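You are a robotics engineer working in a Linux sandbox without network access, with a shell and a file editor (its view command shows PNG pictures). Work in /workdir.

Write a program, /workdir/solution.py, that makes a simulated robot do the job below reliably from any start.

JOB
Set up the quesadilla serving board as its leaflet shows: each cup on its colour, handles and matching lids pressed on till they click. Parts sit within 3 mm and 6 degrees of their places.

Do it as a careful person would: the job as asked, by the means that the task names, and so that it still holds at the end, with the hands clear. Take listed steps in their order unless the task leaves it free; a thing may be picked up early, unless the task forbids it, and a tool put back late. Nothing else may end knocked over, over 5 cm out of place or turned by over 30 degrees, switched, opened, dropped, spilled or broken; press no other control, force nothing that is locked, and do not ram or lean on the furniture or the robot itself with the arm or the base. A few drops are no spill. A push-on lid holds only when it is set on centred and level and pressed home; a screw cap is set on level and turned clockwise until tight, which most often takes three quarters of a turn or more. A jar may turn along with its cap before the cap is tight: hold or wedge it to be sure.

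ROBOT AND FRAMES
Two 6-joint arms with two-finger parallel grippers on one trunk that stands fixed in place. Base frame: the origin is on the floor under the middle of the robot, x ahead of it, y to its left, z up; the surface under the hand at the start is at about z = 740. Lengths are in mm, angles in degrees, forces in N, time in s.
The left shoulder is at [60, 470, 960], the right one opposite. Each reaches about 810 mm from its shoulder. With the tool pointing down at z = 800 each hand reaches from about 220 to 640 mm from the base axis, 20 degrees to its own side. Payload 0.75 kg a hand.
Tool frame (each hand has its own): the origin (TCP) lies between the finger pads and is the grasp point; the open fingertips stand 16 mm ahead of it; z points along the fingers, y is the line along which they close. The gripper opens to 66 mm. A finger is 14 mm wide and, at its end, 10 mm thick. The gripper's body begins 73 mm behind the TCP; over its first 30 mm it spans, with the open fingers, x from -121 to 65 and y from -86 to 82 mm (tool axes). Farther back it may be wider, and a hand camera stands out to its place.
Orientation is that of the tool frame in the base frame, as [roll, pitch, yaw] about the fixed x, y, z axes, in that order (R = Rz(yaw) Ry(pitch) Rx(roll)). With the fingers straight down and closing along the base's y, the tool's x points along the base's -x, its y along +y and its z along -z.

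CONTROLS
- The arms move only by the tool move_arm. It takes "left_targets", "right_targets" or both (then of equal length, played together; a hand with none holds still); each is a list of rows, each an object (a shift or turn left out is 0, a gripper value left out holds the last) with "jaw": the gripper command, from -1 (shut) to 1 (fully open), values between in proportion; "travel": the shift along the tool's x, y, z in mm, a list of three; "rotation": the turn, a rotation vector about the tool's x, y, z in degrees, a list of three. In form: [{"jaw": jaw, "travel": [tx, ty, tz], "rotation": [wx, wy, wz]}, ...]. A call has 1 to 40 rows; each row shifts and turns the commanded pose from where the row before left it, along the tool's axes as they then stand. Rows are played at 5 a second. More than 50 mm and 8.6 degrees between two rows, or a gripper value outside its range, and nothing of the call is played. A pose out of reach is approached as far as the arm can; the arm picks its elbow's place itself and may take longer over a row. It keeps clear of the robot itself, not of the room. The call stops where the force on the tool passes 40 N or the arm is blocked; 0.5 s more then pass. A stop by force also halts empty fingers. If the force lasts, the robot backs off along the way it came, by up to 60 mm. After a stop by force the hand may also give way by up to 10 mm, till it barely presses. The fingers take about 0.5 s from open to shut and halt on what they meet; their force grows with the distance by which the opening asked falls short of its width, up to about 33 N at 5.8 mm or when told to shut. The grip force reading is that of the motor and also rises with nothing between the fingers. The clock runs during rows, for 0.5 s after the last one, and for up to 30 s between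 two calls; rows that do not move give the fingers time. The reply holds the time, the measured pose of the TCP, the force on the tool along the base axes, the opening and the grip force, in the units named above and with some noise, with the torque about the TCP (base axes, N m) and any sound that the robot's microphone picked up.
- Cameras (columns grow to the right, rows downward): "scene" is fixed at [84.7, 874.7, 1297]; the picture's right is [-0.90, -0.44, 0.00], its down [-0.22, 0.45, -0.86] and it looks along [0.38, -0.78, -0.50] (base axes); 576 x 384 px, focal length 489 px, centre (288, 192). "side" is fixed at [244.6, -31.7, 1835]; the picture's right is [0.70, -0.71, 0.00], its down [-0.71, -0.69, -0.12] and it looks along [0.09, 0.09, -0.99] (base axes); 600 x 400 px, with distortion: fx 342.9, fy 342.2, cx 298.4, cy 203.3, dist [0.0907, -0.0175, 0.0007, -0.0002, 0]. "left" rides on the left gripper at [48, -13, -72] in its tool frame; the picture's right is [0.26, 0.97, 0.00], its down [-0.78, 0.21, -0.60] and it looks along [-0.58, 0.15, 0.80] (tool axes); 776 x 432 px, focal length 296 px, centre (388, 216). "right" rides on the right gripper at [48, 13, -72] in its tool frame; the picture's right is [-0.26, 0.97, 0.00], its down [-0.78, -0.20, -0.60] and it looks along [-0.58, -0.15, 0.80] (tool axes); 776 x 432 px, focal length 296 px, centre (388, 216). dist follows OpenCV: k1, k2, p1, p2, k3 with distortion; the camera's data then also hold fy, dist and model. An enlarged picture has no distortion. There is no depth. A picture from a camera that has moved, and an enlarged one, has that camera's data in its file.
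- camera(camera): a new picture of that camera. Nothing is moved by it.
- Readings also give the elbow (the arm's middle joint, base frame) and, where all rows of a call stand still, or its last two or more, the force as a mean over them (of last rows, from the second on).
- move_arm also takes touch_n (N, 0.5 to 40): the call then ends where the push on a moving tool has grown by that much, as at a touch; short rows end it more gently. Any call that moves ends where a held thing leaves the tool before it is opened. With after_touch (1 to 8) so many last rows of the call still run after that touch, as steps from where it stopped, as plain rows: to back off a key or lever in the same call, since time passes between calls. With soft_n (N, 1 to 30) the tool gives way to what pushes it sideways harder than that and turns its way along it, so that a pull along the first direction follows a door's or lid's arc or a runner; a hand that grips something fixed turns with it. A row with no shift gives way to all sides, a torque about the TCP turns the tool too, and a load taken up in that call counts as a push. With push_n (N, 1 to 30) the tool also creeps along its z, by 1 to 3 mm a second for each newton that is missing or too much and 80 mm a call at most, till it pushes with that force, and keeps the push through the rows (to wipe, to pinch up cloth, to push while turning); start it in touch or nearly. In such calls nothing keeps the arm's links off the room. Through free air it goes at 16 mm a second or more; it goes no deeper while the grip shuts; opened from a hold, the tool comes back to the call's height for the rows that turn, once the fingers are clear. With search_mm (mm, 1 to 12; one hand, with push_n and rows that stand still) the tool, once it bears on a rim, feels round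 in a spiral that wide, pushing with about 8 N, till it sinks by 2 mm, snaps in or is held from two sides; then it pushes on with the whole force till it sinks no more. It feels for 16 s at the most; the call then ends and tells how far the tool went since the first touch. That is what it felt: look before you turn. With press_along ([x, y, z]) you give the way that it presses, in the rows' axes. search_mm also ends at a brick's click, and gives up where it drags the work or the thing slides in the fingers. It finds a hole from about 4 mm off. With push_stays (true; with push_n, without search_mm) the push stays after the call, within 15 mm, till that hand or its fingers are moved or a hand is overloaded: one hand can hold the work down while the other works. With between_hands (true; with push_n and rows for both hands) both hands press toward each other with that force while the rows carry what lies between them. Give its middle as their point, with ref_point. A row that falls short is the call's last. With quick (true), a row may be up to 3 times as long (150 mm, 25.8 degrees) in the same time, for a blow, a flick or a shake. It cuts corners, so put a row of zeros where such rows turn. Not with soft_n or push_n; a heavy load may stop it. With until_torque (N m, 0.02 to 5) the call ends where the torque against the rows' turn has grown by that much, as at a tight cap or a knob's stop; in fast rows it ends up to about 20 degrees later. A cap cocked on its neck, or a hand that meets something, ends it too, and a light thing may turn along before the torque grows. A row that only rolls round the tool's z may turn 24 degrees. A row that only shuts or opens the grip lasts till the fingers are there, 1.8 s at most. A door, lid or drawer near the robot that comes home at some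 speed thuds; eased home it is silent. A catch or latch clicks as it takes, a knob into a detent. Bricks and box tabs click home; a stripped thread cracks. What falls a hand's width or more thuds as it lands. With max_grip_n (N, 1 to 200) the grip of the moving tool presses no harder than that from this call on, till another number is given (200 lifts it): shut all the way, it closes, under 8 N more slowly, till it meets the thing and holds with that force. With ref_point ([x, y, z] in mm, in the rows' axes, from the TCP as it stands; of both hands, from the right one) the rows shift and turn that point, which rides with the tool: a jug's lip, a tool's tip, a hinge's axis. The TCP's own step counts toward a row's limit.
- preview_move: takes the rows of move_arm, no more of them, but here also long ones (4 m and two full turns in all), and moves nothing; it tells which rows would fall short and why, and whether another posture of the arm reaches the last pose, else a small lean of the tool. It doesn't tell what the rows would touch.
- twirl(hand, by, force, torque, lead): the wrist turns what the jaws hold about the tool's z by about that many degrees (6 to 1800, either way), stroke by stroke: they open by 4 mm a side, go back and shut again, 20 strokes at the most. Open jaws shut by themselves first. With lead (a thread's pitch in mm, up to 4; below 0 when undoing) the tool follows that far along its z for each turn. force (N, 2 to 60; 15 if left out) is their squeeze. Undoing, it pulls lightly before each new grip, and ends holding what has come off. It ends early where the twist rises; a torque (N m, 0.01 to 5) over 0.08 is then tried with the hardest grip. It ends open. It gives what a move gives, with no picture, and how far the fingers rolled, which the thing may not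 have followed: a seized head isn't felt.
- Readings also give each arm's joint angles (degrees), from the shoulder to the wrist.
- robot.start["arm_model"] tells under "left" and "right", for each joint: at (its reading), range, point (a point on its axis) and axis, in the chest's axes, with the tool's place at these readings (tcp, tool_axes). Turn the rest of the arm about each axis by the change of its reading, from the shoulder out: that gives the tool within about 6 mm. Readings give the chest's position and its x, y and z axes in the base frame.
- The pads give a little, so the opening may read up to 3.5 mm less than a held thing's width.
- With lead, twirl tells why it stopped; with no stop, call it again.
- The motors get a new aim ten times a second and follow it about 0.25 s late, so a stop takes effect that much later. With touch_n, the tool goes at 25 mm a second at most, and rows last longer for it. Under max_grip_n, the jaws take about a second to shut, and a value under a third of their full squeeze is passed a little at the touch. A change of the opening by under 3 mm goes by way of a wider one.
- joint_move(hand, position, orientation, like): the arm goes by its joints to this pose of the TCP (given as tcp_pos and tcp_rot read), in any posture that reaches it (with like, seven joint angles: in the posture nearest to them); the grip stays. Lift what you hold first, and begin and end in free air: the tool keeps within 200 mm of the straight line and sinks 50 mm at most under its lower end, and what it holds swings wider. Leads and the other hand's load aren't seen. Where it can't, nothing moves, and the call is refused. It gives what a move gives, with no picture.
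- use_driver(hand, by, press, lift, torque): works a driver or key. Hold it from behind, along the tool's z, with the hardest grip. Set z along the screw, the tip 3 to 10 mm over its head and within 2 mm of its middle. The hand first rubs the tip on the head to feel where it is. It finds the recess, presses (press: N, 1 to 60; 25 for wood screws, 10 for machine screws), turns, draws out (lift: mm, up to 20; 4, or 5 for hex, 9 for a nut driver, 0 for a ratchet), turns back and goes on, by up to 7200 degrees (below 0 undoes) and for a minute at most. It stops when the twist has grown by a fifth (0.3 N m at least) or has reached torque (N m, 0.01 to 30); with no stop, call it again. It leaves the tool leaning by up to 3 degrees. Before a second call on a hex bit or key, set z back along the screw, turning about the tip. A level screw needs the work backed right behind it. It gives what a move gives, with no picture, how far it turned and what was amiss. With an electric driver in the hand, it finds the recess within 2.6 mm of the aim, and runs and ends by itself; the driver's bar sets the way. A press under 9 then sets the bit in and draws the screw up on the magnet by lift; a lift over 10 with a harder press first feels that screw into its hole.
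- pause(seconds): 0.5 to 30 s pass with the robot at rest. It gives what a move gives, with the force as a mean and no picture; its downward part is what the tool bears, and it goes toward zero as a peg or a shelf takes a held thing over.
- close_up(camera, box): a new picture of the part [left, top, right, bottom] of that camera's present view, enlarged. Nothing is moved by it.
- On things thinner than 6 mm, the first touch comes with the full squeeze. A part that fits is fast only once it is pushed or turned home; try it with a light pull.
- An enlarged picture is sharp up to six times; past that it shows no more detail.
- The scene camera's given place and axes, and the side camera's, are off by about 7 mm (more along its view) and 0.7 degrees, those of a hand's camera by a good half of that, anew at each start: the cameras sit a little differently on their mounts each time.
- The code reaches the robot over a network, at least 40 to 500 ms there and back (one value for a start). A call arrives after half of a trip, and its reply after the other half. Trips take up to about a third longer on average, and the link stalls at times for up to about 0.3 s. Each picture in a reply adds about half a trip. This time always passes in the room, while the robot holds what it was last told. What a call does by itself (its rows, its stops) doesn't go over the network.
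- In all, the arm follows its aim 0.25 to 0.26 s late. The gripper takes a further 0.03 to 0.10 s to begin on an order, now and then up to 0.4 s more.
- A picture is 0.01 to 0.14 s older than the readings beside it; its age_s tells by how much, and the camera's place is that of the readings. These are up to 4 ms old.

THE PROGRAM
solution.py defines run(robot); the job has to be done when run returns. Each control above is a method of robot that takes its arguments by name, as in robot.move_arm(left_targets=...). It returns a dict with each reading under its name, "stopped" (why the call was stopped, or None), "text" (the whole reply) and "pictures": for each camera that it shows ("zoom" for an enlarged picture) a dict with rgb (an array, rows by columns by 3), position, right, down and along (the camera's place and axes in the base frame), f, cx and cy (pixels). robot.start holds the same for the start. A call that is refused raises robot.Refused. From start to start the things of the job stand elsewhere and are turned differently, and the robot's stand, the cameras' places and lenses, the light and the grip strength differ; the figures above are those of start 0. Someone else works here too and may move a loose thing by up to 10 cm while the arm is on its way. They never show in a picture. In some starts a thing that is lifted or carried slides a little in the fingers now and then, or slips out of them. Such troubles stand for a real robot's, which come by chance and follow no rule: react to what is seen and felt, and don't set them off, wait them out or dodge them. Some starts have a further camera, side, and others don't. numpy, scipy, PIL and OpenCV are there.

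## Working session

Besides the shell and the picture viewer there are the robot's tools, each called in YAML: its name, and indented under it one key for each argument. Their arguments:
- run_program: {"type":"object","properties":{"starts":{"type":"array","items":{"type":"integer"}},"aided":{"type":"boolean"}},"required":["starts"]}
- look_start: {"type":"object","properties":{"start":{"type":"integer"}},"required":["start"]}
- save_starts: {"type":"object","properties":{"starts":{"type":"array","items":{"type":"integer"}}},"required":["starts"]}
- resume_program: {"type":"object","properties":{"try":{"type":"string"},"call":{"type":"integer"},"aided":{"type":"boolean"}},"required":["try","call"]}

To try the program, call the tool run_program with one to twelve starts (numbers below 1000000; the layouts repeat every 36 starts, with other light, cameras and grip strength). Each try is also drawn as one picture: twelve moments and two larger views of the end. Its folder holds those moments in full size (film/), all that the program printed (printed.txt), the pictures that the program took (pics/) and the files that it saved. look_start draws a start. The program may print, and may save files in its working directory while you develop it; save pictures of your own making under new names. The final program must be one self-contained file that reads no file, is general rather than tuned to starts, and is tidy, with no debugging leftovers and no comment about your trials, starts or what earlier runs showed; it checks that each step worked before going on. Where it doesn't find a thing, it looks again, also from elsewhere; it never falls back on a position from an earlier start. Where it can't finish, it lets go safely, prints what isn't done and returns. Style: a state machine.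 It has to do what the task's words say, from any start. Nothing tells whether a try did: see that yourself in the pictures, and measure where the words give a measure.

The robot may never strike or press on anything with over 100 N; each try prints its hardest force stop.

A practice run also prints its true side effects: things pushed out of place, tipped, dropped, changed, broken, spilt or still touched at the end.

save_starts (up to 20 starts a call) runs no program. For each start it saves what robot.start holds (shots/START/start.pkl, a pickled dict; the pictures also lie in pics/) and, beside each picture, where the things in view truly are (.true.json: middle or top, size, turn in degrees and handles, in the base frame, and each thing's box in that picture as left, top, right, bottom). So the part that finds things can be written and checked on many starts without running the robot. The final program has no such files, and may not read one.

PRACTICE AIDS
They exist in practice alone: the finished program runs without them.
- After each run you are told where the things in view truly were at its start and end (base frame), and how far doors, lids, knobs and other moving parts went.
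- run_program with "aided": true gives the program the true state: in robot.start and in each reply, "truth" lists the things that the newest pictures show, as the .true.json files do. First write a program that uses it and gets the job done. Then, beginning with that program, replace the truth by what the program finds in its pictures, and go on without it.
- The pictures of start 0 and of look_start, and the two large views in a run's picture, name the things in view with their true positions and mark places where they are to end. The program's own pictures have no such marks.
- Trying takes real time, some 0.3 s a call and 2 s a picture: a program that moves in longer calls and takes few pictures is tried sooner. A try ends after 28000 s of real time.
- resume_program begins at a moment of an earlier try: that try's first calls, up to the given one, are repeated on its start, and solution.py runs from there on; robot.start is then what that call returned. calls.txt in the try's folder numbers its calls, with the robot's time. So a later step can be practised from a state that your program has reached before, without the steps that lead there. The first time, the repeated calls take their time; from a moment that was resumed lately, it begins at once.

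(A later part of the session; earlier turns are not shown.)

```bash
cd /workdir/dev; cat p3_seeing.py p4_arm.py
```

```text
# ---------------------------------------------------------------- finding things

class Plan:
    """A level grid over a part of the table, onto which views are laid."""

    def __init__(self, x0, x1, y0, y1, cell):
        self.cell, self.corner = cell, np.array([x0, y0], float)
        self.y, self.x = np.mgrid[y0:y1:cell, x0:x1:cell]

    def lay(self, view, image, z):
        """The image as it lies on the plane at height z, and where that plane is in sight."""
        points = np.stack([self.x, self.y, z + 0 * self.x], -1)
        pixels = view.project(points).astype(np.float32)
        ahead = (points - view.eye) @ view.frame[:3, 2] > 30
        free = cv2.remap(view.free, pixels, None, cv2.INTER_NEAREST, borderValue=0) * ahead
        return cv2.remap(image, pixels, None, cv2.INTER_LINEAR, borderMode=cv2.BORDER_REPLICATE), free.astype(np.float32)

    def correlate(self, maps, points, weights, yaw):
        """For each place of a turned pattern of points: the sum of the maps under them, with their weights."""
        cells = np.rint(apply(turn(2, yaw), points)[:, :2] / self.cell).astype(int)
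        half = np.abs(cells).max()
        total = 0
        for image, weight in zip(maps, weights):
            kernel = np.zeros((2 * half + 1, 2 * half + 1), np.float32)
            np.add.at(kernel, (cells[:, 1] + half, cells[:, 0] + half), weight)
            total = total + cv2.filter2D(image, -1, kernel, borderType=cv2.BORDER_CONSTANT)
        return total

    def peaks(self, scores, yaws, z, count, apart):
        """The best poses in a stack of score maps, one for each yaw."""
        scores = np.array(scores)
        best, found = scores.max(0), []
        for _ in range(count):
            row, column = np.unravel_index(best.argmax(), best.shape)
            x, y = self.x[row, column], self.y[row, column]
            found.append((float(best[row, column]), flat(x, y, z, yaws[scores[:, row, column].argmax()])))
            best[np.hypot(self.x - x, self.y - y) < apart] = -np.inf
        return found


def sweep_board(view, plan, yaws, marks):
    """Poses at which the board's marks match the slopes of brightness and redness in a view."""
    image, free = plan.lay(view, view.smooth(1.0), BOARD_Z - 2)
    image, free = cv2.GaussianBlur(image, (0, 0), 1.0), cv2.erode(free, np.ones((3, 3)))
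    maps = []
    for channel in (0, 1):
        slope = [cv2.Sobel(image[..., channel], -1, *order) / 8 for order in ((1, 0), (0, 1))]
        maps += [s / (np.hypot(*slope) + 0.05) * free for s in slope]
    scores = []
    for yaw in yaws:
        inward = apply(turn(2, yaw), marks[:, 6:9])
        weights = [inward[:, axis] * marks[:, 9 + channel] * marks[:, 12] for channel in (0, 1) for axis in (0, 1)]
        scores.append(plan.correlate(maps, marks[:, :3], weights, yaw) / marks[:, 12].sum())
    return plan.peaks(scores, yaws, BOARD_Z, 4, 20)


def about(frame, T, sigma):
    """Nudges of T that amount to nudges of another frame with the given standard deviations."""
    D = inv(frame) @ T
    R, p = D[:3, :3].T, D[:3, 3]
    swing = np.cross(np.eye(3), p).T * RAD
    return np.block([[R, R @ swing], [np.zeros((3, 3)), R]]) * np.asarray(sigma, float)


class Calibration:
    """What turns one arm's readings into true poses: joint offsets, a last small nudge, the camera's mount."""

    SPREAD = np.array([1.5, 1.5, 1.5, 2.5, 2.5, 2.5, 1.0, 1.0, 1.0, 0.3, 0.3, 0.3])

    def __init__(self, hand):
        self.hand, self.values, self.mount = hand, np.zeros(12), nominal_mount(hand)

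    def true(self, reading, values=None):
        values = self.values if values is None else values
        return nudge(forward(self.hand, inverse(self.hand, reading) + values[:6]), values[6:])

    def reading(self, true):
        return forward(self.hand, inverse(self.hand, true @ inv(nudge(np.eye(4), self.values[6:]))) - self.values[:6])

    def view(self, picture, hand_shape):
        reading = camera_frame(picture) @ inv(nominal_mount(self.hand))
        tool = self.true(reading)
        view = View(picture, tool @ self.mount, [(hand_shape, tool)])
        view.reading, view.tool = reading, tool
        return view

    def fit_mount(self, picture, opening):
        """Finds the camera's place on the hand from the fingers' outline."""
        nominal = nominal_mount(self.hand)
        fit = track([View(picture, nominal)], fingers(opening, True), np.eye(4), [4, 3, 4, 0.35, 0.35, 0.35])
        if fit.support > 0.65:
            self.mount = inv(fit.T) @ nominal
        return fit.support > 0.65


class Sighting:
    """The board's pose in a hand's tool frame, at a reading of that arm."""

    def __init__(self, calibration, view, fit):
        self.calibration, self.reading, self.board = calibration, view.reading, inv(view.tool) @ fit.T
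        noise = about(view.tool, fit.T, [0.4, 0.4, 0.4, 0.12, 0.12, 0.12])
        covariance = np.linalg.inv(fit.information + 1e-4 * np.eye(6)) + noise @ noise.T
        self.whiten = np.linalg.cholesky(np.linalg.inv(covariance)).T


def calibrate(calibrations, sightings, board):
    """Adjusts both arms and the board's place to all sightings; returns the board and each sighting's misfit."""
    def misfits(x):
        placed = flat(x[0], x[1], BOARD_Z, x[2])
        values = {c: x[3 + 12 * i:15 + 12 * i] for i, c in enumerate(calibrations)}
        return np.array([s.whiten @ offset(s.calibration.true(s.reading, values[s.calibration]) @ s.board, placed)
                         for s in sightings])

    spread = np.tile(Calibration.SPREAD, len(calibrations))
    start = np.concatenate([[board[0, 3], board[1, 3], yaw_of(board)]] + [c.values for c in calibrations])
    x = least_squares(lambda x: np.r_[misfits(x).ravel(), x[3:] / spread], start, xtol=1e-5, ftol=1e-5).x
    for i, calibration in enumerate(calibrations):
        calibration.values = x[3 + 12 * i:15 + 12 * i]
    return flat(x[0], x[1], BOARD_Z, x[2]), np.sqrt((misfits(x) ** 2).mean(1))


def ramp(value, zero, one):
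    return np.clip((value - zero) / (one - zero), 0, 1)


def colours(view):
    """How well each pixel fits each of the things' colours, judged against the table's colour in that view."""
    if not view.classes:
        features = view.smooth(0.8)
        laid, free = Plan(280, 720, -520, 480, 6.0).lay(view, features, TABLE_Z)
        sample = laid[free > 0]
        if len(sample) > 100:
            sample = sample[(sample[:, 2] > 0.09) & (np.abs(sample[:, 1] - 0.13) < 0.14)
                            & (sample[:, 0] > 0.8 * np.percentile(sample[:, 0], 85))]
        table = np.median(sample, 0) if len(sample) > 60 else np.array([1.9, 0.14, 0.2])
        light, red, yellow = (features[..., 0] / table[0]) ** 2, features[..., 1] - table[1], features[..., 2] - table[2]
        pale = ramp(yellow / table[2], -0.25, -0.55) * ramp(red, 0.08, 0.02) * ramp(red, -0.32, -0.24)
        view.classes = {
            "red": ramp(red, 0.3, 0.45) * ramp(yellow, 0.25, 0.1),
            "green": ramp(red, -0.14, -0.26) * ramp(yellow, -0.1, 0.02),
            "white": pale * ramp(light, 0.5, 0.75) * ramp(yellow, -0.42, -0.32),
            "grey": pale * ramp(light, 1.15, 0.95) * ramp(light, 0.2, 0.3) * ramp(red, -0.03, -0.09),
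            "black": ramp(light, 0.45, 0.3) * ramp(np.abs(red + 0.08), 0.2, 0.12) * ramp(yellow, 0.02, -0.06),
            "orange": ramp(yellow / table[2], 0.6, 1.5) * ramp(red, -0.12, -0.04) * ramp(light, 0.25, 0.45),
        }
    return view.classes


def patch(x0, x1, y0, y1, step=4.0):
    return np.array([(x, y, 0) for x in np.arange(x0, x1 + 0.1, step) for y in np.arange(y0, y1 + 0.1, step)])


def bar(x0, x1, y):
    """Points along both sides of a part, from x0 to x1 on either end."""
    return np.array([(x * sx, y * sy, 0) for x in np.arange(x0, x1 + 0.1, 3) for sx in (1, -1) for sy in (1, -1)])


DISC = np.vstack([ring(6, 6), ring(13, 12), ring(20, 18)])
# For each sort of thing: the yaws to try, and level layers (height, points with its colour, points without).
PATTERNS = {
    "cup": ((0,), [(28, DISC, ring(35, 30))]),
    "lid": ((0,), [(9, DISC, ring(33, 30))]),
    "handle": (range(0, 180, 8), [(35, bar(0, 45, 2), np.vstack([bar(0, 45, 17), bar(60, 66, 2)]))]),
    "quesadilla": (range(0, 180, 8), [(50, bar(0, 20, 1.5), bar(0, 20, 13)), (40, bar(28, 38, 1.5), bar(28, 38, 13)),
                                      (24, bar(44, 50, 1.5), bar(60, 66, 1.5))]),
    "rack": (range(0, 360, 6), [(18, np.vstack([patch(-66, 66, -92, -48), bar(66, 69, 0), bar(66, 69, 20)]),
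                                 np.vstack([patch(-70, 70, -108, -104), patch(80, 84, -95, 45), patch(-84, -80, -95, 45),
                                            patch(-70, 70, 56, 60)]))]),
}


def mosaic(views, plan, colour, z):
    """How well the colour fits each cell of a level plane, by the views that see it best."""
    total, weight = 0, 1e-3
    for view in views:
        image, free = plan.lay(view, colours(view)[colour].astype(np.float32), z)
        height = view.eye[2] - z
        distance = np.sqrt((plan.x - view.eye[0]) ** 2 + (plan.y - view.eye[1]) ** 2 + height ** 2)
        quality = free * (height / distance) ** 4 * (300 / distance) ** 2
        total, weight = total + image * quality, weight + quality
    return (total / weight).astype(np.float32)


def sweep_colour(views, plan, kind, count, floor=TABLE_Z):
    """The poses at which a thing's colour pattern fits best, with their scores."""
    yaws, layers = PATTERNS[kind.name]
    scores = 0
    for z, inside, outside in layers:
        image = mosaic(views, plan, kind.colour, floor + z)
        weights = np.r_[np.full(len(inside), 1 / len(inside)), np.full(len(outside), -1 / len(outside))] / len(layers)
        scores = scores + np.array([plan.correlate([image], np.vstack([inside, outside]), [weights], yaw) for yaw in yaws])
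    return plan.peaks(scores, yaws, floor, count, 20)


def best_views(views, shape, T, count, blockers=()):
    """The views that show most of a shape, most closely and from above."""
    points = apply(T, shape.corners[::max(1, len(shape.corners) // 24)])

    def worth(view):
        ray = view.eye - points.mean(0)
        return view.sees(points, blockers).mean() ** 3 * (ray[2] / norm(ray)) / max(norm(ray), 150)
    ranked = sorted(((worth(view), i) for i, view in enumerate(views)), reverse=True)[:count]
    return [views[i] for value, i in ranked if value > 0.25 * ranked[0][0] and value > 1e-4]


# ---------------------------------------------------------------- moving an arm

LIMITS = np.array([[-100, -110, 18.5, -150, 12, -170], [100, -13, 160, 150, 120, 170]], float)
WIDE_OPEN = 66.0
CLEAR_Z = 848.0


class Trouble(Exception):
    """A step did not go as it should."""


def within_limits(q, slack=0.0):
    return bool((q > LIMITS[0] - slack).all() and (q < LIMITS[1] + slack).all())


def can_reach(hand, T):
    return norm(wrist(hand, T)) < REACH and within_limits(inverse(hand, T))


def drawn_in(hand, T, spare=0.0):
    """The pose, drawn level toward the shoulder as far as is needed to reach it."""
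    w = wrist(hand, T)
    room = np.sqrt(max((REACH - spare) ** 2 - w[2] ** 2, 1.0))
    return shift(*(w[:2] * min(0.0, room / norm(w[:2]) - 1))) @ T


def heading(hand, point):
    way = np.asarray(point, float) - SHOULDER[hand]
    return np.arctan2(way[1], way[0]) / RAD


def parked(hand):
    point = (340, 500 * SIDE[hand], 1030)
    return flat(*point, heading(hand, point)) @ pose(DOWN)


def peering(hand, point, distance, yaw=0.0, lean=0.0):
    """A pose from which the hand's camera sees a point, clear of the fingers. The line of sight is turned
    by yaw from the arm's heading and leans by lean, and also outward as far as the arm needs."""
    sight = turn(2, yaw) @ turn(1, -lean) @ pose(DOWN) @ shift(z=-distance) @ turn(1, 14) @ shift(*-nominal_mount(hand)[:3, 3])
    for outward in range(0, 60, 3):
        T = flat(*point, heading(hand, point)) @ turn(1, -outward) @ sight
        if can_reach(hand, T):
            return T
    return None


def line(A, B, step, twist=0.0):
    """Poses from after A up to B. The twist is the part of the turn that is made about the upright."""
    rest = rotvec(inv(A) @ turn(2, -twist) @ B)
    count = int(max(1, np.ceil(max(norm(B[:3, 3] - A[:3, 3]) / step, (abs(twist) + norm(rest)) / (0.2 * step)))))
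    return [pose(turn(2, twist * t)[:3, :3] @ A[:3, :3] @ rot(rest * t), A[:3, 3] + t * (B[:3, 3] - A[:3, 3]))
            for t in np.arange(1, count + 1) / count]


def swing(hand, A, B, step):
    """A way from A to B that keeps a held part upright, or else one on which all joints turn evenly."""
    qa, qb = inverse(hand, A), inverse(hand, B)
    near = (qb[0] - qa[0]) - (qb[5] - qa[5])
    D = B[:3, :3] @ A[:3, :3].T
    twist = np.arctan2(D[1, 0] - D[0, 1], D[0, 0] + D[1, 1]) / RAD
    twist += 360 * round((near - twist) / 360)
    way = [drawn_in(hand, T, -4.0) for T in line(A, B, step, twist)]
    joints = np.array([qa] + [inverse(hand, T) for T in way])
    if within_limits(joints, 3.5) and np.abs(np.diff(joints, axis=0)).max() < 30:
        return way
    return [forward(hand, q) for q in np.linspace(qa, qb, len(way) + 2)[1:]]


class Arm:
    """One arm. Poses given to it are true ones. Its joints stick, so each is commanded ahead of where it
    is to come to rest, by a lead that depends on the way it moves; a trim takes up the rest."""

    LEADS = np.array([[-0.15, 0.0, -0.7, -0.15, -0.25, -0.2], [0.15, -0.35, -0.05, 0.2, 0.25, 0.2]])
    SLACK = np.array([0.08, 0.5, 0.25, 0.15, 0.15, 0.15])
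    EASY = np.array([0, -0.9, -0.5, 0, 0, 0])
    located = True

    def __init__(self, robot, hand):
        self.robot, self.hand, self.calibration = robot, hand, Calibration(hand)
        self.rising, self.lifting_lead = np.ones(6, bool), -2.3
        self.bias, self.load, self.sounds = np.zeros(3), None, []
        self.take(robot.start)
        self.lose_command()

    def take(self, reply):
        self.reply, self.opening = reply, reply[self.hand + "_opening"]
        turned = Rotation.from_euler("xyz", reply[self.hand + "_tcp_rot"], degrees=True).as_matrix()
        self.reading = pose(turned, reply[self.hand + "_tcp_pos"] + self.bias)
        self.hear(reply)

    def hear(self, reply):
        heard = " ".join(re.findall("^heard.*", reply["text"], re.MULTILINE))
        self.sounds += [(sound, self.reading) for sound in re.findall("snap|click|pop", heard)]

    def clicked(self):
        """Whether the last sound was that of something going home."""
        return bool(self.sounds) and self.sounds[-1][0] != "pop"

    def lose_command(self, lag=0.0):
        """A push or a stop of either arm sets the commanded pose anew, to about the measured one."""
        self.command = forward(self.hand, inverse(self.hand, self.reading) + lag)
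        self.trim, self.anchored = np.zeros(3), False

    @property
    def tool(self):
        return self.calibration.true(self.reading)

    T = tool

    def look(self):
        reply = self.robot.camera(camera=self.hand)
        self.picture = reply["pictures"][self.hand]
        self.hear(reply)
        view = self.calibration.view(self.picture, fingers(round(self.opening)))
        self.bias = self.bias + np.clip(0.2 * (view.reading - self.reading)[:3, 3], -0.05, 0.05)
        self.reading = view.reading
        return view

    def play(self, rows, **options):
        """Plays rows; returns why they were cut short, if they were."""
        for first in range(0, len(rows), 40):
            self.take(self.robot.move_arm(**{self.hand + "_targets": rows[first:first + 40]}, **options))
            stopped = self.reply["stopped"] or ("out of reach" if "out of reach" in self.reply["text"] else None)
            if stopped or "push_n" in options or "touch_n" in options:
                self.lose_command(self.EASY * bool(self.reply["stopped"]))
                return stopped
        return None

    def rows_to(self, command):
        rows = []
        for T in line(self.command, command, 42.0):
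            step, self.command = offset(self.command, T), T
            rows.append({"travel": step[:3].tolist(), "rotation": step[3:].tolist()})
        return rows

    def follow(self, poses, rest=1, jaws=None, learn=True, **options):
        """Moves through the poses, one in each row."""
        q, rows = inverse(self.hand, self.reading), []
        first = q[1]
        for T in poses:
            aim = self.calibration.reading(T)
            target = inverse(self.hand, aim)
            self.rising = np.where(np.abs(target - q) > self.SLACK, target > q, self.rising)
            q = np.where((target > q) == self.rising, target, q)
            lead = np.where(self.rising, self.LEADS[1], self.LEADS[0])
            lever = norm(wrist(self.hand, aim)[:2]) / 500
            lead[1] += 0.0 if self.rising[1] else self.lifting_lead * lever
            rows += self.rows_to(shift(*self.trim) @ forward(self.hand, target + lead))
        if jaws is not None:
            rows[0]["jaw"] = jaw_value(jaws)
        stopped = self.play(rows + [{}] * rest, **options)
        if stopped or norm((aim - self.reading)[:3, 3]) > 35:
            raise Trouble(f"the {self.hand} arm did not get there: {stopped or 'it is held back'}")
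        reached = inverse(self.hand, self.reading)
        if learn and not self.rising[1]:
            self.lifting_lead += 0.4 * np.clip(target[1] - reached[1], -1, 1) * (reached[1] < first - 0.5)
            learn, reached[1] = reached[1] > first - 2, target[1]
        if learn:
            self.trim = np.clip(self.trim + 0.6 * (aim - forward(self.hand, reached))[:3, 3], -12, 12)

    def move(self, T, step, **options):
        self.follow(line(self.tool, T, step), **options)

    def settle(self, T, within):
        """Comes down to a pose, and corrects itself till it is that near to it, without rising again."""
        for _ in range(4):
            self.move(T, 2.5)
            too_high = (self.tool - T)[2, 3]
            if apart(self.tool, T) < within and too_high < within + 0.7 or self.clicked():
                break
            T = shift(z=min(0.0, too_high - 0.3)) @ T

    def lift(self, height):
        """Goes straight up, gently at first."""
        A = self.tool
        self.move(shift(z=8) @ A, 3, learn=False)
        self.trim[:2] += 0.7 * np.clip((A - self.tool)[:2, 3], -5, 5)
        self.follow(line(shift(z=8) @ A, shift(z=18) @ A, 5) + line(shift(z=18) @ A, shift(z=height) @ A, 10), learn=self.anchored)

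    def press(self, force, **options):
        """Pushes straight down; tells whether a click was heard."""
        down = -UP @ self.tool[:3, :3]
        if not self.play([{}] * (3 if options else 8), push_n=force, press_along=down.tolist(), **options) and force > 5:
            self.play([{"travel": (1.5 * down).tolist()}] * 5, touch_n=0.5)
        return self.clicked()

    def holds(self, kind):
        return max(kind.width - 4, 1.0) < self.opening < kind.width + 2.5

    def travel(self, T, jaws=None):
        """Goes to a pose, over all that stands on the table."""
        points = np.vstack([FINGER_WEDGE] + [solid.corners for solid in HAND_BODY]
                           + ([apply(self.load.local, self.load.kind.shape.corners)] if self.load else []))

        def raised(P):
            return drawn_in(self.hand, shift(z=max(0.0, CLEAR_Z - apply(P, points)[:, 2].min())) @ P, -4.0)

        A, step = self.tool, 30.0 if self.load else 40.0
        up, over = raised(A), raised(T)
        if not self.anchored:
            self.follow(line(A, up, step), learn=False)
            self.anchor()
            A = up = self.tool
        across = [raised(P) for P in swing(self.hand, up, over, step)]
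        self.follow(line(A, up, step) + across + [over] + line(over, T, 0.7 * step), rest=2, jaws=jaws)

    def anchor(self):
        """Makes the commanded pose known again."""
        self.command = drawn_in(self.hand, self.command, 3.0)
        angles = Rotation.from_matrix(self.command[:3, :3]).as_euler("xyz", degrees=True)
        self.take(self.robot.joint_move(hand=self.hand, position=self.command[:3, 3].tolist(), orientation=angles.tolist(),
                                        like=list(self.reply[self.hand + "_joint angles"])))
        self.trim, self.anchored = np.zeros(3), True

    def set_jaws(self, opening, squeeze=200.0):
        """Opens or shuts the jaws, with the joints eased first, so that the hand doesn't spring."""
        ease = self.rows_to(forward(self.hand, inverse(self.hand, self.reading) + self.EASY))
        self.play(ease + [{"jaw": jaw_value(opening)}, {}], max_grip_n=squeeze)


def jaw_value(opening):
    return float(np.clip(2 * opening / WIDE_OPEN - 1, -1, 1))
```

```bash
cd /workdir/dev; cat p5_plan.py p6_world.py
```

```text
# ---------------------------------------------------------------- planning grips

class Room:
    """The things as obstacles for the hand. The fingers may nudge a part aside by the give."""

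    def __init__(self, things, give):
        self.give = give
        self.cloud = np.vstack([apply(thing.T, thing.kind.shape.skin) for thing in things])
        self.slabs = [(thing.kind.shape.solids[0], inv(thing.T)) for thing in things if thing.kind in (BOARD, RACK)]

    def gap(self, solids, points, corners, give=0.0):
        gaps = [solid.depth(points).min(initial=99.0) + give for solid in solids] + [corners[:, 2].min() - TABLE_Z]
        return min(gaps + [slab_.depth(apply(back, corners)).min() for slab_, back in self.slabs])

    def crowding(self, T, opening):
        """A cost for how near the fingers and the hand's body come to things."""
        points = apply(inv(T), self.cloud[np.linalg.norm(self.cloud - T[:3, 3], axis=1) < 190])
        mirrored = np.c_[points[:, 0], np.abs(points[:, 1]) - opening / 2, points[:, 2]]
        finger = self.gap(FINGER, mirrored[np.abs(points[:, 0]) < 45], apply(T, fingers(round(opening)).corners), self.give)
        corners = apply(T, np.vstack([solid.corners for solid in HAND_BODY]))
        body = self.gap(HAND_BODY, points[points[:, 2] < -45], corners)
        if finger < 0.5 or body < 3:
            return np.inf
        at_leaflet = (corners[:, 0] - 0.3 * (corners[:, 2] - TABLE_Z)).max() - 700
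        return (6 * ramp(finger, 6, 0) ** 2 + 6 * ramp(body, 16, 2) ** 2 + 8 * ramp(at_leaflet, 0, 50) ** 2
                + 3 * ramp(corners[:, 2].min(), 785, 755))


Grip = collections.namedtuple("Grip", "cost pose opening")
Carry = collections.namedtuple("Carry", "cost hand grip held")
NO_GRIP, NO_CARRY = Grip(np.inf, None, None), Carry(np.inf, None, None, None)
PADS = shift(*FINGERTIP - (0, 0, 7))


def grip_on(kind, lean, twist=0.0):
    """A way to grip a part, with the tool's pose in the part's frame. The tool leans about the line along
    which the jaws close. If it is also twisted about the upright, the closing jaws turn the part that much."""
    G = flat(0, 0, kind.grip_z, twist) @ turn(1, -lean) @ pose(DOWN) @ inv(PADS)
    return Grip(2.0 * bool(twist) + (twist / 18) ** 2, G, kind.width + kind.spare + 0.6 * abs(twist))


def clamped(held, G):
    """A part's pose in the hand for a grip G. From the planned grip it can only slide in the plane of the pads."""
    return inv(nudge(held, offset(held, G) * (1, 0, 1, 0, 1, 0)))


def letting_go(kind, held):
    return Grip(0.0, held, kind.width + 0.6 * kind.spare)


def looking(T, near):
    """Where the tool halts to look at what it is to grip at pose T."""
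    up, back = (14, 18) if near else (20, 50)
    return shift(z=up) @ T @ shift(z=-back)


def strain(hand, T):
    """A cost for how near to its limits the arm comes at a pose and while lifting from it."""
    if not (can_reach(hand, T) and can_reach(hand, shift(z=45) @ T)
            and within_limits(inverse(hand, drawn_in(hand, shift(z=105) @ T)), 3.0)):
        return np.inf
    q = inverse(hand, T)
    return 3 * ramp(norm(wrist(hand, T)), 540, REACH) ** 2 + (q[5] / 150) ** 4 + (q[3] / 110) ** 4 + ramp(q[4], 40, 12)


def stance(room, hand, kind, T, grips, leaving):
    """The cheapest of the grips on a part that is at a pose; the part's symmetry adds more of them."""
    options = [Grip(cost + strain(hand, T @ turn(2, yaw) @ G), turn(2, yaw) @ G, opening)
               for cost, G, opening in grips for yaw in kind.turns]
    best = NO_GRIP
    for cost, G, opening in sorted(options, key=lambda option: option.cost):
        if cost >= best.cost:
            break
        cost += room.crowding(T @ G, opening)
        if cost < best.cost and not leaving:
            cost += 0.5 * sum(room.crowding(looking(T @ G, near), WIDE_OPEN) for near in (True, False))
        if cost < best.cost:
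            best = Grip(cost, G, opening)
    return best


def plan_carry(room, kind, source, target, twists=(0,), limit=np.inf):
    """The cheapest way for one hand to take a part from one pose to another."""
    best = NO_CARRY
    for lean in kind.leans:
        base, held = (lean / 25) ** 2, grip_on(kind, lean).pose
        for hand in HANDS:
            if base < min(best.cost, limit):
                cost = base + stance(room, hand, kind, target, [letting_go(kind, held)], True).cost
                if cost < min(best.cost, limit):
                    grip = stance(room, hand, kind, source, [grip_on(kind, lean, twist) for twist in twists], False)
                    if cost + grip.cost < min(best.cost, limit):
                        ways = [turn(2, yaw) @ held for yaw in kind.turns]
                        best = Carry(cost + grip.cost, hand, grip, min(ways, key=lambda G: norm(offset(G, grip.pose)[3:])))
    return best


def twists_of(world, part):
    """How far a part can be turned where it stands."""
    if part.carrier or part.kind.round:
        return (0,)
    return [0] + [twist for twist in (12, -12, 24, -24, 36, -36, 48, -48) if world.is_free(part, part.T @ turn(2, twist))]


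def plan_move(world, parts, goal, stops, give):
    """Which of the parts to take, how, and where to: to the goal, or first to a stop from which it can be passed on."""
    best, cost, kind = (None, None, None), np.inf, goal.kind
    rooms = {part: Room(world.things(part), give) for part in parts}
    for part in parts:
        carry = plan_carry(rooms[part], kind, part.T, goal.T, twists_of(world, part), cost)
        if carry.cost < cost:
            best, cost = (part, carry, goal), carry.cost
    for part in (part for part in parts if part.carrier is not world.board or cost == np.inf):
        for stop in stops if cost > 9 else ():
            onward = plan_carry(rooms[part], kind, stop.T, goal.T, limit=cost - 5)
            if onward.hand:
                carry = plan_carry(rooms[part], kind, part.T, stop.T, twists_of(world, part), cost - 5 - onward.cost)
                if carry.hand:
                    best, cost = (part, carry, stop), carry.cost + onward.cost + 5
    return best


# ---------------------------------------------------------------- what is known of the table

def upright(T, z):
    return flat(T[0, 3], T[1, 3], z, yaw_of(T))


class World:
    """The board, the rack and the parts, as far as they have been found."""

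    def __init__(self):
        self.board, self.rack = Thing(BOARD), Thing(RACK)
        self.parts = [Thing(kind, local, self.rack) for kind, local in RACK_SEATS]
        self.parts += [Thing(kind) for step in LEAFLET_STEPS for kind, _ in step if kind.colour]
        self.board_yaw, self.mistaken = 0.0, []

    def things(self, *left_out):
        return [thing for thing in [self.board, self.rack] + self.parts if thing.located and thing not in left_out]

    def missing(self):
        return [thing for thing in [self.board, self.rack] + self.parts if thing.local is None]

    def riders(self, thing):
        return [part for part in self.parts if part.carrier is thing]

    def shape(self, thing):
        """A thing's shape, together with all that stands in it."""
        return Group([(thing.kind.shape, np.eye(4))] + [(part.kind.shape, part.local) for part in self.riders(thing)])

    def blockers(self, thing, T):
        return [(other.kind.shape, other.T) for other in self.things(thing, *self.riders(thing)) if apart(other.T, T) < 260]

    def fit(self, views, thing, T, sigma):
        return track(views, self.shape(thing), T, sigma, self.blockers(thing, T))

    def fit_standing(self, view, thing, T, shifted, turned):
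        """Fits a thing that stands on the table, allowing for what the calibration leaves."""
        T = upright(T, BOARD_Z if thing is self.board else TABLE_Z + 2 * (thing.kind is QUESADILLA))
        own = np.diag([shifted, shifted, 2.0 * (thing.kind is QUESADILLA), 0, 0, 0 if thing.kind.round else turned])
        spread = np.hstack([own, about(view.tool, T, [0, 0, 1.0, 0.2, 0.2, 0])])
        return self.fit([view], thing, T, spread[:, spread.any(0)])

    def candidates(self, views, plan, thing):
        if thing is self.board:
            outline = BOARD.shape.marks[BOARD.shape.marks[:, 12] == 0.5]
            yaws = self.board_yaw + np.arange(-45, 46, 3)
            return [(1.0, T) for view in views for _, T in sweep_board(view, plan, yaws, outline)]
        wanted = sum(other.kind is thing.kind for other in self.parts)
        return sweep_colour(views, plan, thing.kind, 4 * wanted + 5) if thing.kind.colour else []

    def spot(self, views, plan, thing):
        """The likeliest poses of a thing in the views, each with its merit, best first."""
        found = []
        for score, T in self.candidates(views, plan, thing):
            near = best_views(views, self.shape(thing), T, 2) if score > 0.15 and self.is_free(thing, T) else []
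            fits = [self.fit_standing(view, thing, T, 5, 5) for view in near]
            fits = [fit for fit in fits if fit.seen > 15]
            if fits:
                agreed = len(fits) == 2 and apart(fits[0].T, fits[1].T) < 8
                merit = np.mean([fit.support for fit in fits]) * min(1.0, 0.5 + score) * (1.0 if agreed else 0.8)
                doubted = any(kind is thing.kind and apart(place, T) < 25 for kind, place in self.mistaken)
                found.append((merit - 0.15 * doubted, fits[0].T))
        return sorted(found, key=lambda item: -item[0])

    def find(self, views, plan, enough):
        """Looks for all missing things in the views. Returns places that are worth a closer look."""
        hints, spotted = [], {}
        for thing in self.missing():
            if thing.kind not in spotted:
                spotted[thing.kind] = self.spot(views, plan, thing)
            free = [(merit, T) for merit, T in spotted[thing.kind] if self.is_free(thing, T)]
            if free and free[0][0] > enough:
                thing.put(free[0][1])
            else:
                hints += [T[:3, 3] for merit, T in free[:2] if merit > 0.28]
        return hints

    def is_free(self, thing, T, *left_out):
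        """Whether a thing at this pose would keep clear of the known ones."""
        corners = thing.kind.shape.corners
        core = apply(T, np.vstack([scale * corners + (1 - scale) * corners.mean(0) for scale in (0.2, 0.6)]))
        return not any(solid.depth(apply(inv(other.T), core)).min() < 0
                       for other in self.things(thing, *self.riders(thing), *left_out) for solid in other.kind.shape.solids)
```

```bash
cd /workdir/dev; cat p7_job.py
```

```text
# ---------------------------------------------------------------- the job

State = enum.Enum("State", "CALIBRATE SURVEY CHOOSE SEARCH APPROACH GRASP ALIGN INSERT RELEASE CHECK RECOVER INSPECT FINISH DONE")
TRIES, SETBACKS = 8, 60
FOUND = 0.45
GIVES = (0.0, 3.0)
# How far each sort of part may be off after it has been put down: shifts and turns along its own axes.
PLAY = {"handle": (0.8, 0.8, 0.5, 0, 0, 1), "divider": (0.8, 0.8, 1.5, 0, 0, 1.5), "cup": (2.5, 2.5, 3, 7, 7, 0),
        "lid": (1.5, 1.5, 0.5, 0, 0, 0), "spoon": (0.5, 0.5, 0.5, 2.5, 2.5, 2.5), "quesadilla": (3, 3, 0.5, 1, 0, 2.5)}
CALIBRATION_SIGHTS = ((230, -50, 5), (220, 0, 35), (200, 100, 15), (210, 45, 28), (190, 10, 12))
SURVEY_SIGHTS = ((620, 70, 0), (640, 270, 0), (480, 290, 0), (330, 270, 0), (430, 250, 90))


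class Job:
    """The state machine. Each state is a method that returns the next state."""

    def __init__(self, robot):
        self.robot, self.world = robot, World()
        self.arms = {hand: Arm(robot, hand) for hand in HANDS}
        self.arm = self.arms["right"]
        self.seats = [Seat(kind, local, self.world.board, kind.depth, n)
                      for n, step in enumerate(LEAFLET_STEPS) for kind, local in step]
        self.pictures, self.hints, self.unchecked, self.loosened = [], [], [], set()
        self.goal = self.seat = self.origin = self.part = self.carry = self.aim = None
        self.calibrated = self.touched = False
        self.setbacks = self.inspections = 0

    def run(self):
        state = State.CALIBRATE
        while state is not State.DONE:
            try:
                state = self.step(state)
            except (Trouble, self.robot.Refused) as trouble:
                print(f"{state.name}: {trouble}")
                self.setbacks += 1
                state = State.DONE if state is State.FINISH else State.RECOVER if self.setbacks < SETBACKS else State.FINISH

    def step(self, state):
        return getattr(self, state.name.lower())()

    # ---- looking

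    def use(self, hand):
        """Makes room for one arm by parking the other."""
        if self.arm.hand != hand:
            self.arm.travel(parked(self.arm.hand))
            self.arms[hand].take({**self.arm.reply, "text": ""})
            self.arm = self.arms[hand]
            self.arm.lose_command()
        return self.arm

    def peer(self, point, distance, yaw=0.0, lean=0.0):
        """A view of a point from the hand in use, if it can reach a place for that."""
        arm = self.arm
        T = peering(arm.hand, point, distance, yaw, lean)
        if T is None:
            return None
        arm.travel(T, None if arm.load else WIDE_OPEN)
        view = arm.look()
        view.blockers += [(arm.load.kind.shape, arm.load.T)] if arm.load else []
        return view

    def lose(self, thing):
        """Gives up what is known of a thing's place, and looks there first."""
        self.hints.insert(0, thing.T[:3, 3])
        if thing is self.world.board:
            self.world.board_yaw = yaw_of(thing.T)
        thing.carrier = thing.local = None

    def refit(self, thing, view, shifted, turned):
        """Corrects the pose of a thing on the table by a view, or finds that it has gone."""
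        fit = self.world.fit_standing(view, thing, thing.T, shifted, turned)
        if fit.support < FOUND:
            self.world.mistaken.append((thing.kind, thing.T))
            self.lose(thing)
            raise Trouble(f"the {thing.kind.title} is not where it was")
        thing.put(fit.T)

    def refit_load(self, view):
        """Finds how the held part sits between the fingers now."""
        part, fits = self.arm.load, []
        T = view.tool @ clamped(self.carry.held, inv(part.local))
        for slide in (1.0, 5.0):
            spread = about(view.tool @ PADS, T, [slide, 0.4, slide, 0.8, 1.4 * slide, 0.8])
            spread[5] *= not part.kind.round
            fits.append(self.world.fit([view], part, T, spread))
        fit = fits[fits[1].support > max(fits[0].support + 0.1, 0.5)]
        if fit.support > 0.35:
            part.put(fit.T, self.arm)

    # ---- finding the things

    def calibrate(self):
        """Finds the board and, by views of it from many sides, where each hand truly is."""
        self.pictures, sightings, board = [], [], None
        for hand in HANDS:
            arm, side = self.use(hand), SIDE[hand]
            first = (400, (40, 160, -80)[self.setbacks % 3], BOARD_Z) if board is None else board[:3, 3]
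            for yaw in (45, -20, 90):
                if self.peer(first, 320, yaw * side, 14) and arm.calibration.fit_mount(arm.picture, round(arm.opening)):
                    break
            view = arm.calibration.view(arm.picture, fingers(round(arm.opening)))
            if board is None:
                board = sweep_board(view, Plan(200, 640, -340, 340, 3.0), np.arange(0, 360, 4), BOARD.shape.marks)[0][1]
            board = self.sight_board(view, board, sightings)
            for x, y, yaw in SURVEY_SIGHTS:
                point = (x, board[1, 3] + y * side - 40 * (side < 0), TABLE_Z)
                if self.peer(point, 300, yaw * side - heading(hand, point), 8 * (x > 600)):
                    self.pictures.append((arm, arm.picture))
        self.world.board.put(board)
        self.calibrated = True
        return State.SURVEY

    def sight_board(self, view, board, sightings):
        """Adds the sightings of the arm in use, beginning with the given view; returns the board's pose."""
        arm, count, misses = self.arm, 0, 0
        for sight in (None,) + CALIBRATION_SIGHTS:
            view = self.peer(board[:3, 3], sight[0], sight[1] * SIDE[arm.hand], sight[2]) if sight else view
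            if view:
                self.pictures.append((arm, arm.picture))
                spread = np.array([8, 8, 8, 2.5, 2.5, 2.5]) * (0.4 if count else 1)
                fit = track([view], BOARD.shape, board, about(view.tool, board, spread))
                if fit.support < 0.6:
                    misses += 1
                else:
                    sightings.append(Sighting(arm.calibration, view, fit))
                    board, misfit = calibrate([each.calibration for each in self.arms.values()], sightings, board)
                    count += 1
            if misses > 1 or count and misfit.max() > 3:
                raise Trouble("the views of the board do not agree")
        if count < 3:
            raise Trouble(f"the {arm.hand} hand sees too little of the board")
        return board

    def survey(self):
        """Finds the parts in the pictures taken so far."""
        views = [arm.calibration.view(picture, fingers(round(WIDE_OPEN))) for arm, picture in self.pictures]
        middle = self.world.board.T[1, 3]
        self.hints = self.world.find(views, Plan(220, 780, middle - 540, middle + 440, 3.0), 0.52)
        return State.CHOOSE

    def search(self):
        """Looks for the missing things at the next likely place."""
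        x, y = self.hints.pop(0)[:2]
        if not self.arm.load and y * SIDE[self.arm.hand] < (-110 if x < 520 else -30):
            self.use("left" if y > 0 else "right")
        views = [self.peer((x, y, TABLE_Z), 330, yaw, 10) for yaw in (-50, 50)]
        views = [view for view in views if view]
        if views:
            self.world.find(views, Plan(max(x - 260, 200), min(x + 260, 780), y - 260, y + 260, 3.0), 0.46)
        return State.CHOOSE

    def comb(self):
        """Plans a search of the whole table."""
        places = [np.array([x, y]) for x in (370, 600) for y in range(-540, 541, 180)]
        self.hints = sorted(places, key=lambda place: (place[1] * SIDE[self.arm.hand] < 0, abs(place[1])))

    # ---- deciding

    def choose(self):
        """Decides which part goes where next, and by which hand."""
        world = self.world
        if not world.missing():
            self.hints = []
        if self.hints:
            return State.SEARCH
        if self.arm.load:
            return self.go_on_with_load()
        self.note_pops()
        if self.unchecked and world.board.located:
            return State.CHECK
        due = [seat for seat in self.seats if not seat.part and seat.tries < TRIES and not self.lacks_cup(seat)]
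        if not due:
            return State.INSPECT
        due = [seat for seat in due if seat.step == due[0].step]
        seated = [seat.part for seat in self.seats]
        loose = [part for part in world.things(*seated) if any(part.kind is seat.kind for seat in due)]
        ready = [seat for seat in due if any(part.kind is seat.kind for part in loose)]
        if not ready or not world.board.located:
            for seat in due:
                seat.tries += TRIES // 2
            self.comb()
            return State.CHOOSE
        gaps = {seat: [apart(seat.T, part.T) for part in loose] for seat in ready}
        self.goal = goal = max(ready, key=lambda seat: (seat.tries > 0 and min(gaps[seat]) < 12, sum(gaps[seat])))
        loose = [part for part in loose if part.kind is goal.kind]
        loose = [part for part in loose if apart(part.T, goal.T) < 12] or loose
        for give in GIVES:
            self.part, self.carry, self.seat = plan_move(world, loose, goal, self.stops(goal), give)
            if self.part:
                return State.APPROACH
        raise Trouble(f"no way found to bring a {goal.kind.title} to its place")

    def note_pops(self):
        """A pop means that a pressed part near the hand may have come loose: it is to be pressed again."""
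        for place in [place for sound, place in self.arm.sounds if sound == "pop"]:
            for seat in self.seats:
                if seat.kind.clicks and seat.part and seat.part.located and apart(seat.T, place) < 100:
                    self.loosened.add(seat.part)
                    seat.part, seat.tries = None, seat.tries + 1
        self.arm.sounds = []

    def cup_under(self, seat):
        return next(other for other in self.seats if other.kind is CUPS[seat.kind.colour]).part

    def lacks_cup(self, seat):
        return seat.kind.name == "lid" and not self.cup_under(seat)

    def stops(self, goal):
        """Free places where a part can be put down on its way to the goal."""
        kind, board, rack = goal.kind, self.world.board, self.world.rack
        stops = [Seat(kind, local, rack, RACK.height - local[2, 3]) for other, local in RACK_SEATS if other is kind]
        if kind in (DIVIDER, SPOON, QUESADILLA):
            stops += [seat for seat in self.seats if seat.kind is kind and seat is not goal]
        if kind.colour:
            stops += [Seat(kind, flat(u, v, 0, yaw), board) for u, v in ((-85, -72), (-85, 72), (-40, -72), (-40, 72))
                      for yaw in ((0,) if kind is not HANDLE else (0, 30, -30))]
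        return [stop for stop in stops if stop.located and self.world.is_free(Thing(kind), stop.T, stop.carrier)]

    def delivery(self, seat):
        """The grip with which the held part can be brought to a seat."""
        part = self.arm.load
        grip = letting_go(part.kind, inv(part.local))
        for give in GIVES if seat.located else ():
            best = stance(Room(self.world.things(part), give), self.arm.hand, part.kind, seat.T, [grip], True)
            if best is not NO_GRIP:
                return best
        return NO_GRIP

    def go_on_with_load(self):
        """Goes on with the held part; if its place can't be reached, it is put down at a stop, or put back."""
        goal, found = self.goal, self.world.board.located
        if not found and goal.tries < TRIES:
            goal.tries += TRIES // 2
            self.comb()
            return State.CHOOSE
        for seat in ([self.seat] + self.stops(goal) if found and goal.tries < TRIES else []) + [self.origin]:
            grip = self.delivery(seat)
            if grip is not NO_GRIP and goal.tries < 2 * TRIES:
                goal.tries += seat is not self.seat
                self.seat, self.aim = seat, shift(seat.correction) @ grip.pose @ self.arm.load.local
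                return State.ALIGN
        return State.FINISH

    # ---- taking a part

    def approach(self):
        """Goes over the part, and makes sure of its pose from far and from near."""
        part, arm, grip = self.part, self.use(self.carry.hand), self.carry.grip.pose
        planned = part.T
        arm.travel(looking(part.T @ grip, False), WIDE_OPEN)
        for near in (False, True):
            if near:
                arm.move(looking(part.T @ grip, True), 14, rest=2)
            view = arm.look()
            self.refit(part.carrier or part, view, *((1.5, 1.2) if near else (5, 4)))
            if part.carrier is self.world.board:
                fit = self.world.fit([view], part, part.T, [2, 2, 0, 0, 0, 0 if part.kind.round else 2])
                part.put(fit.T, part.carrier)
            if apart(part.T, planned) > 12:
                return State.CHOOSE
        return State.GRASP

    def grasp(self):
        arm, part, grip = self.arm, self.part, self.carry.grip
        kind, T = part.kind, part.T @ grip.pose
        arm.move(shift(z=12) @ T @ shift(z=-8), 4, jaws=grip.opening, rest=2)
        arm.move(shift(z=5) @ T, 6)
        arm.settle(T, 1.8)
        slid = offset(grip.pose, inv(part.T) @ arm.tool)
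        if norm(slid[:3]) > 5:
            raise Trouble(f"the hand does not get to the {kind.title}")
        arm.set_jaws(0, kind.squeeze)
        if not arm.holds(kind):
            arm.play([{}] * 5)
        if not arm.holds(kind):
            self.lose(part)
            raise Trouble(f"the fingers missed the {kind.title}")
        sunk = part.carrier.kind.height - part.local[2, 3] if part.carrier else 0.0
        self.origin = Seat(kind, part.local, part.carrier, sunk * (sunk > 3))
        arm.load, part.carrier, part.local = part, arm, clamped(self.carry.held, nudge(self.carry.held, slid))
        if part in self.loosened and apart(part.T, self.goal.T) < 5:
            arm.move(shift(z=5) @ arm.tool, 2.5, learn=False)
            if arm.press(20) or not arm.sounds:
                self.seat, self.aim = self.goal, inv(self.goal.T) @ self.origin.T
                return State.RELEASE
        arm.lift(45)
        if not arm.holds(kind):
            raise Trouble(f"the {kind.title} has left the fingers")
        return State.CHOOSE

    # ---- placing it

    def target(self):
        """The pose that the part is to have."""
        T = self.seat.T @ self.aim
        if self.seat is self.goal and self.seat.kind.name == "lid":
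            T[:2, 3] = self.cup_under(self.seat).T[:2, 3]
        return T

    def above(self, height):
        """The tool's pose that holds the part so high over its place."""
        return shift(z=height) @ self.target() @ inv(self.arm.load.local)

    def height(self):
        return self.arm.load.T[2, 3] - self.target()[2, 3]

    def sight(self, shifted, turned):
        """Measures the held part and its place in one picture."""
        arm, world = self.arm, self.world
        if not arm.holds(arm.load.kind):
            raise Trouble(f"the {arm.load.kind.title} has left the fingers")
        view = arm.look()
        self.refit_load(view)
        if self.seat.carrier:
            self.refit(self.seat.carrier, view, shifted, turned)
        if self.seat is self.goal and self.seat.kind.name == "lid":
            cup = self.cup_under(self.seat)
            fit = world.fit([view], cup, cup.T, [0.7, 0.7, 0, 0, 0, 0])
            if fit.support > FOUND and fit.seen > 15:
                cup.put(fit.T, world.board)

    def align(self):
        """Carries the part over its place and brings it in line with it."""
        arm, depth = self.arm, self.seat.depth
        top = max(apply(thing.T, thing.kind.shape.corners)[:, 2].max() for thing in self.world.things(arm.load))
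        arm.travel(self.above(max(top + 8 - self.target()[2, 3], depth + 26)))
        self.sight(3, 2)
        arm.move(self.above(depth + 11), 8)
        self.sight(1, 0.6)
        if self.height() > depth + 22:
            raise Trouble(f"something holds up the {arm.load.kind.title}")
        arm.move(self.above(depth + 6), 3)
        return State.INSERT

    def insert(self):
        """Lowers the part into its place and, if it is of that sort, presses it home."""
        kind = self.seat.kind
        if self.seat is self.goal and kind.clicks:
            self.press_on()
        elif self.seat.depth and kind in (DIVIDER, SPOON):
            self.push_in()
        else:
            self.set_down()
        T = self.arm.load.T
        if not self.arm.clicked() and not (-9 < self.height() < 4 and apart(T, self.target()) < 6 and lean_of(T) < 9):
            raise Trouble(f"the {kind.title} does not go down into its place")
        return State.RELEASE

    def enter(self):
        """Lowers the part till it is just in its seat, or rests lightly on the rim."""
        self.arm.settle(self.above(self.seat.depth + 3), 1.0)
        if not self.arm.clicked():
            self.arm.move(self.above(self.seat.depth - 3.5), 1.5, learn=False)

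    def feel(self, force):
        return self.arm.press(force, search_mm=3 + min(self.goal.tries, 4) / 2)

    def push_in(self):
        self.enter()
        self.arm.press(3)
        if self.height() > 4:
            self.feel(7)
            self.sight(1, 0.6)

    def press_on(self):
        arm = self.arm
        self.enter()
        clicked = arm.clicked() or self.feel(14)
        if not clicked and self.height() < 3 and apart(arm.load.T, self.target()) < 3:
            clicked = arm.press(22)
        if not clicked:
            raise Trouble(f"the {self.seat.kind.title} did not click")

    def set_down(self):
        arm, depth = self.arm, self.seat.depth
        if depth:
            arm.settle(self.above(depth + 3), 1.3)
        arm.move(self.above(4), 3)
        arm.settle(self.above(1), 0.9)
        if self.height() > 3.5 and apart(arm.load.T, self.target()) < 3:
            arm.press(3)
        if self.height() > 3.5 and apart(arm.load.T, self.target()) < 3:
            self.feel(6)

    def release(self):
        arm, part, seat = self.arm, self.arm.load, self.seat
        if part in self.loosened:
            self.loosened.remove(part)
            arm.sounds = []
        arm.set_jaws(letting_go(part.kind, None).opening)
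        part.put(self.target(), seat.carrier)
        self.touched = True
        arm.load, self.unchecked, T = None, [(part, seat)] if seat.carrier is self.world.board else [], arm.tool
        if seat is self.goal and part.kind.clicks:
            seat.part = part
        arm.lift(32)
        arm.move(looking(T, False), 15, jaws=WIDE_OPEN, rest=2, learn=False)
        return State.CHOOSE

    # ---- checking

    def check(self):
        """Looks whether parts of one sort have stayed where they were put."""
        kind = self.unchecked[0][0].kind
        checked = [(part, seat) for part, seat in self.unchecked if part.kind is kind]
        views = self.views_of([part for part, _ in checked])
        self.unchecked = [pair for pair in self.unchecked if pair not in checked]
        for part, seat in checked:
            seen = self.measure(views, part)
            if kind.clicks and seat.part:
                continue
            if seat.step is not None and (seat is self.goal or seat.part):
                seat.part = part if seen and self.is_in_place(part, seat) else None
                if not seat.part:
                    seat.tries += 1
                    seat.correction -= 0.7 * offset(seat.local, part.local)[0] * (kind is QUESADILLA)
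            if not seen:
                print(f"A {kind.title} has not stayed where it was put.")
                self.lose(part)
        return State.CHOOSE

    def views_of(self, parts):
        """Views of parts on the board, each brought in line with the board."""
        board, kind, views = self.world.board, parts[0].kind, []
        point = np.mean([apply(part.T, (0, 0, kind.height / 2)) for part in parts], 0)
        near = len(parts) == 1 and norm(self.arm.tool[:3, 3] - point) < 140
        if not near and point[1] * SIDE[self.arm.hand] < -120:
            self.use("left" if point[1] > 0 else "right")
        across = (yaw_of(board.T) - heading(self.arm.hand, point) + 90) % 180 - 90
        sights = [] if near and kind not in (SPOON, QUESADILLA) else [(170, across)] if near else [(220, across), (270, 0)]
        for sight in [None] * near + sights:
            view = self.peer(point, *sight) if sight else self.arm.look()
            if view:
                self.refit(board, view, 2, 1)
                views.append((view, inv(board.T) @ view.frame))
        for view, frame in views:
            view.frame = board.T @ frame
        return [view for view, _ in views]

    def measure(self, views, part):
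        """Corrects the pose of a part on the board; tells whether it is there, as far as the views show."""
        fit = self.world.fit(views, part, part.T, PLAY[part.kind.name])
        if fit.seen < 10:
            return True
        if fit.support > FOUND:
            part.put(fit.T, self.world.board)
        return fit.support > 0.35

    def is_in_place(self, part, seat):
        """Whether a part is within its bounds; one with much play has to be well within them at first."""
        kind = part.kind
        bound = 2.2 if kind in (SPOON, QUESADILLA) and seat.tries < 4 and not seat.part else 2.9
        points = [(0, 0, 0), (0, 0, kind.height / 2)]
        away = np.linalg.norm(apply(part.local, points) - apply(seat.local, points), axis=1).max()
        turned = min(norm(offset(seat.local @ turn(2, yaw), part.local)[3:]) for yaw in (0, 180))
        return away < bound + kind.round and (lean_of(part.local) if kind.round else turned) < 2 * bound

    def recover(self):
        """After a setback: gets the hand clear, and notes a part that it has lost."""
        arm, part = self.arm, self.arm.load
        if self.goal:
            self.goal.tries += 1
        arm.play([{}] * 2)
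        if part and part.kind.clicks and arm.clicked():
            return State.RELEASE
        if part and not arm.holds(part.kind):
            self.lose(part)
            arm.load = None
        if not arm.load and arm.opening < WIDE_OPEN - 8:
            arm.set_jaws(arm.opening + 8)
        arm.anchored = False
        if arm.tool[2, 3] < CLEAR_Z + 20:
            arm.lift(40)
        return State.CHOOSE if self.calibrated else State.CALIBRATE

    def inspect(self):
        """Has the parts that stand loosely looked at once more, since placing one may have moved another."""
        self.inspections += 1
        if self.touched and self.inspections < 5:
            self.unchecked = [(seat.part, seat) for seat in self.seats if seat.part and seat.kind in (SPOON, QUESADILLA)]
        self.touched = False
        return State.CHOOSE if self.unchecked and self.world.board.located else State.FINISH

    def finish(self):
        """Puts down what is still held, takes the hands away and tells what isn't done."""
        arm = self.arm
        for seat in self.seats:
            if not seat.part:
                print(f"Not done: a {seat.kind.title} is not in its place.")
        if arm.load:
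            for _ in range(4):
                arm.press(3)
            arm.set_jaws(arm.opening + 12)
            arm.load = None
            arm.lift(40)
        arm.travel(parked(arm.hand))
        return State.DONE


def run(robot):
    Job(robot).run()
```

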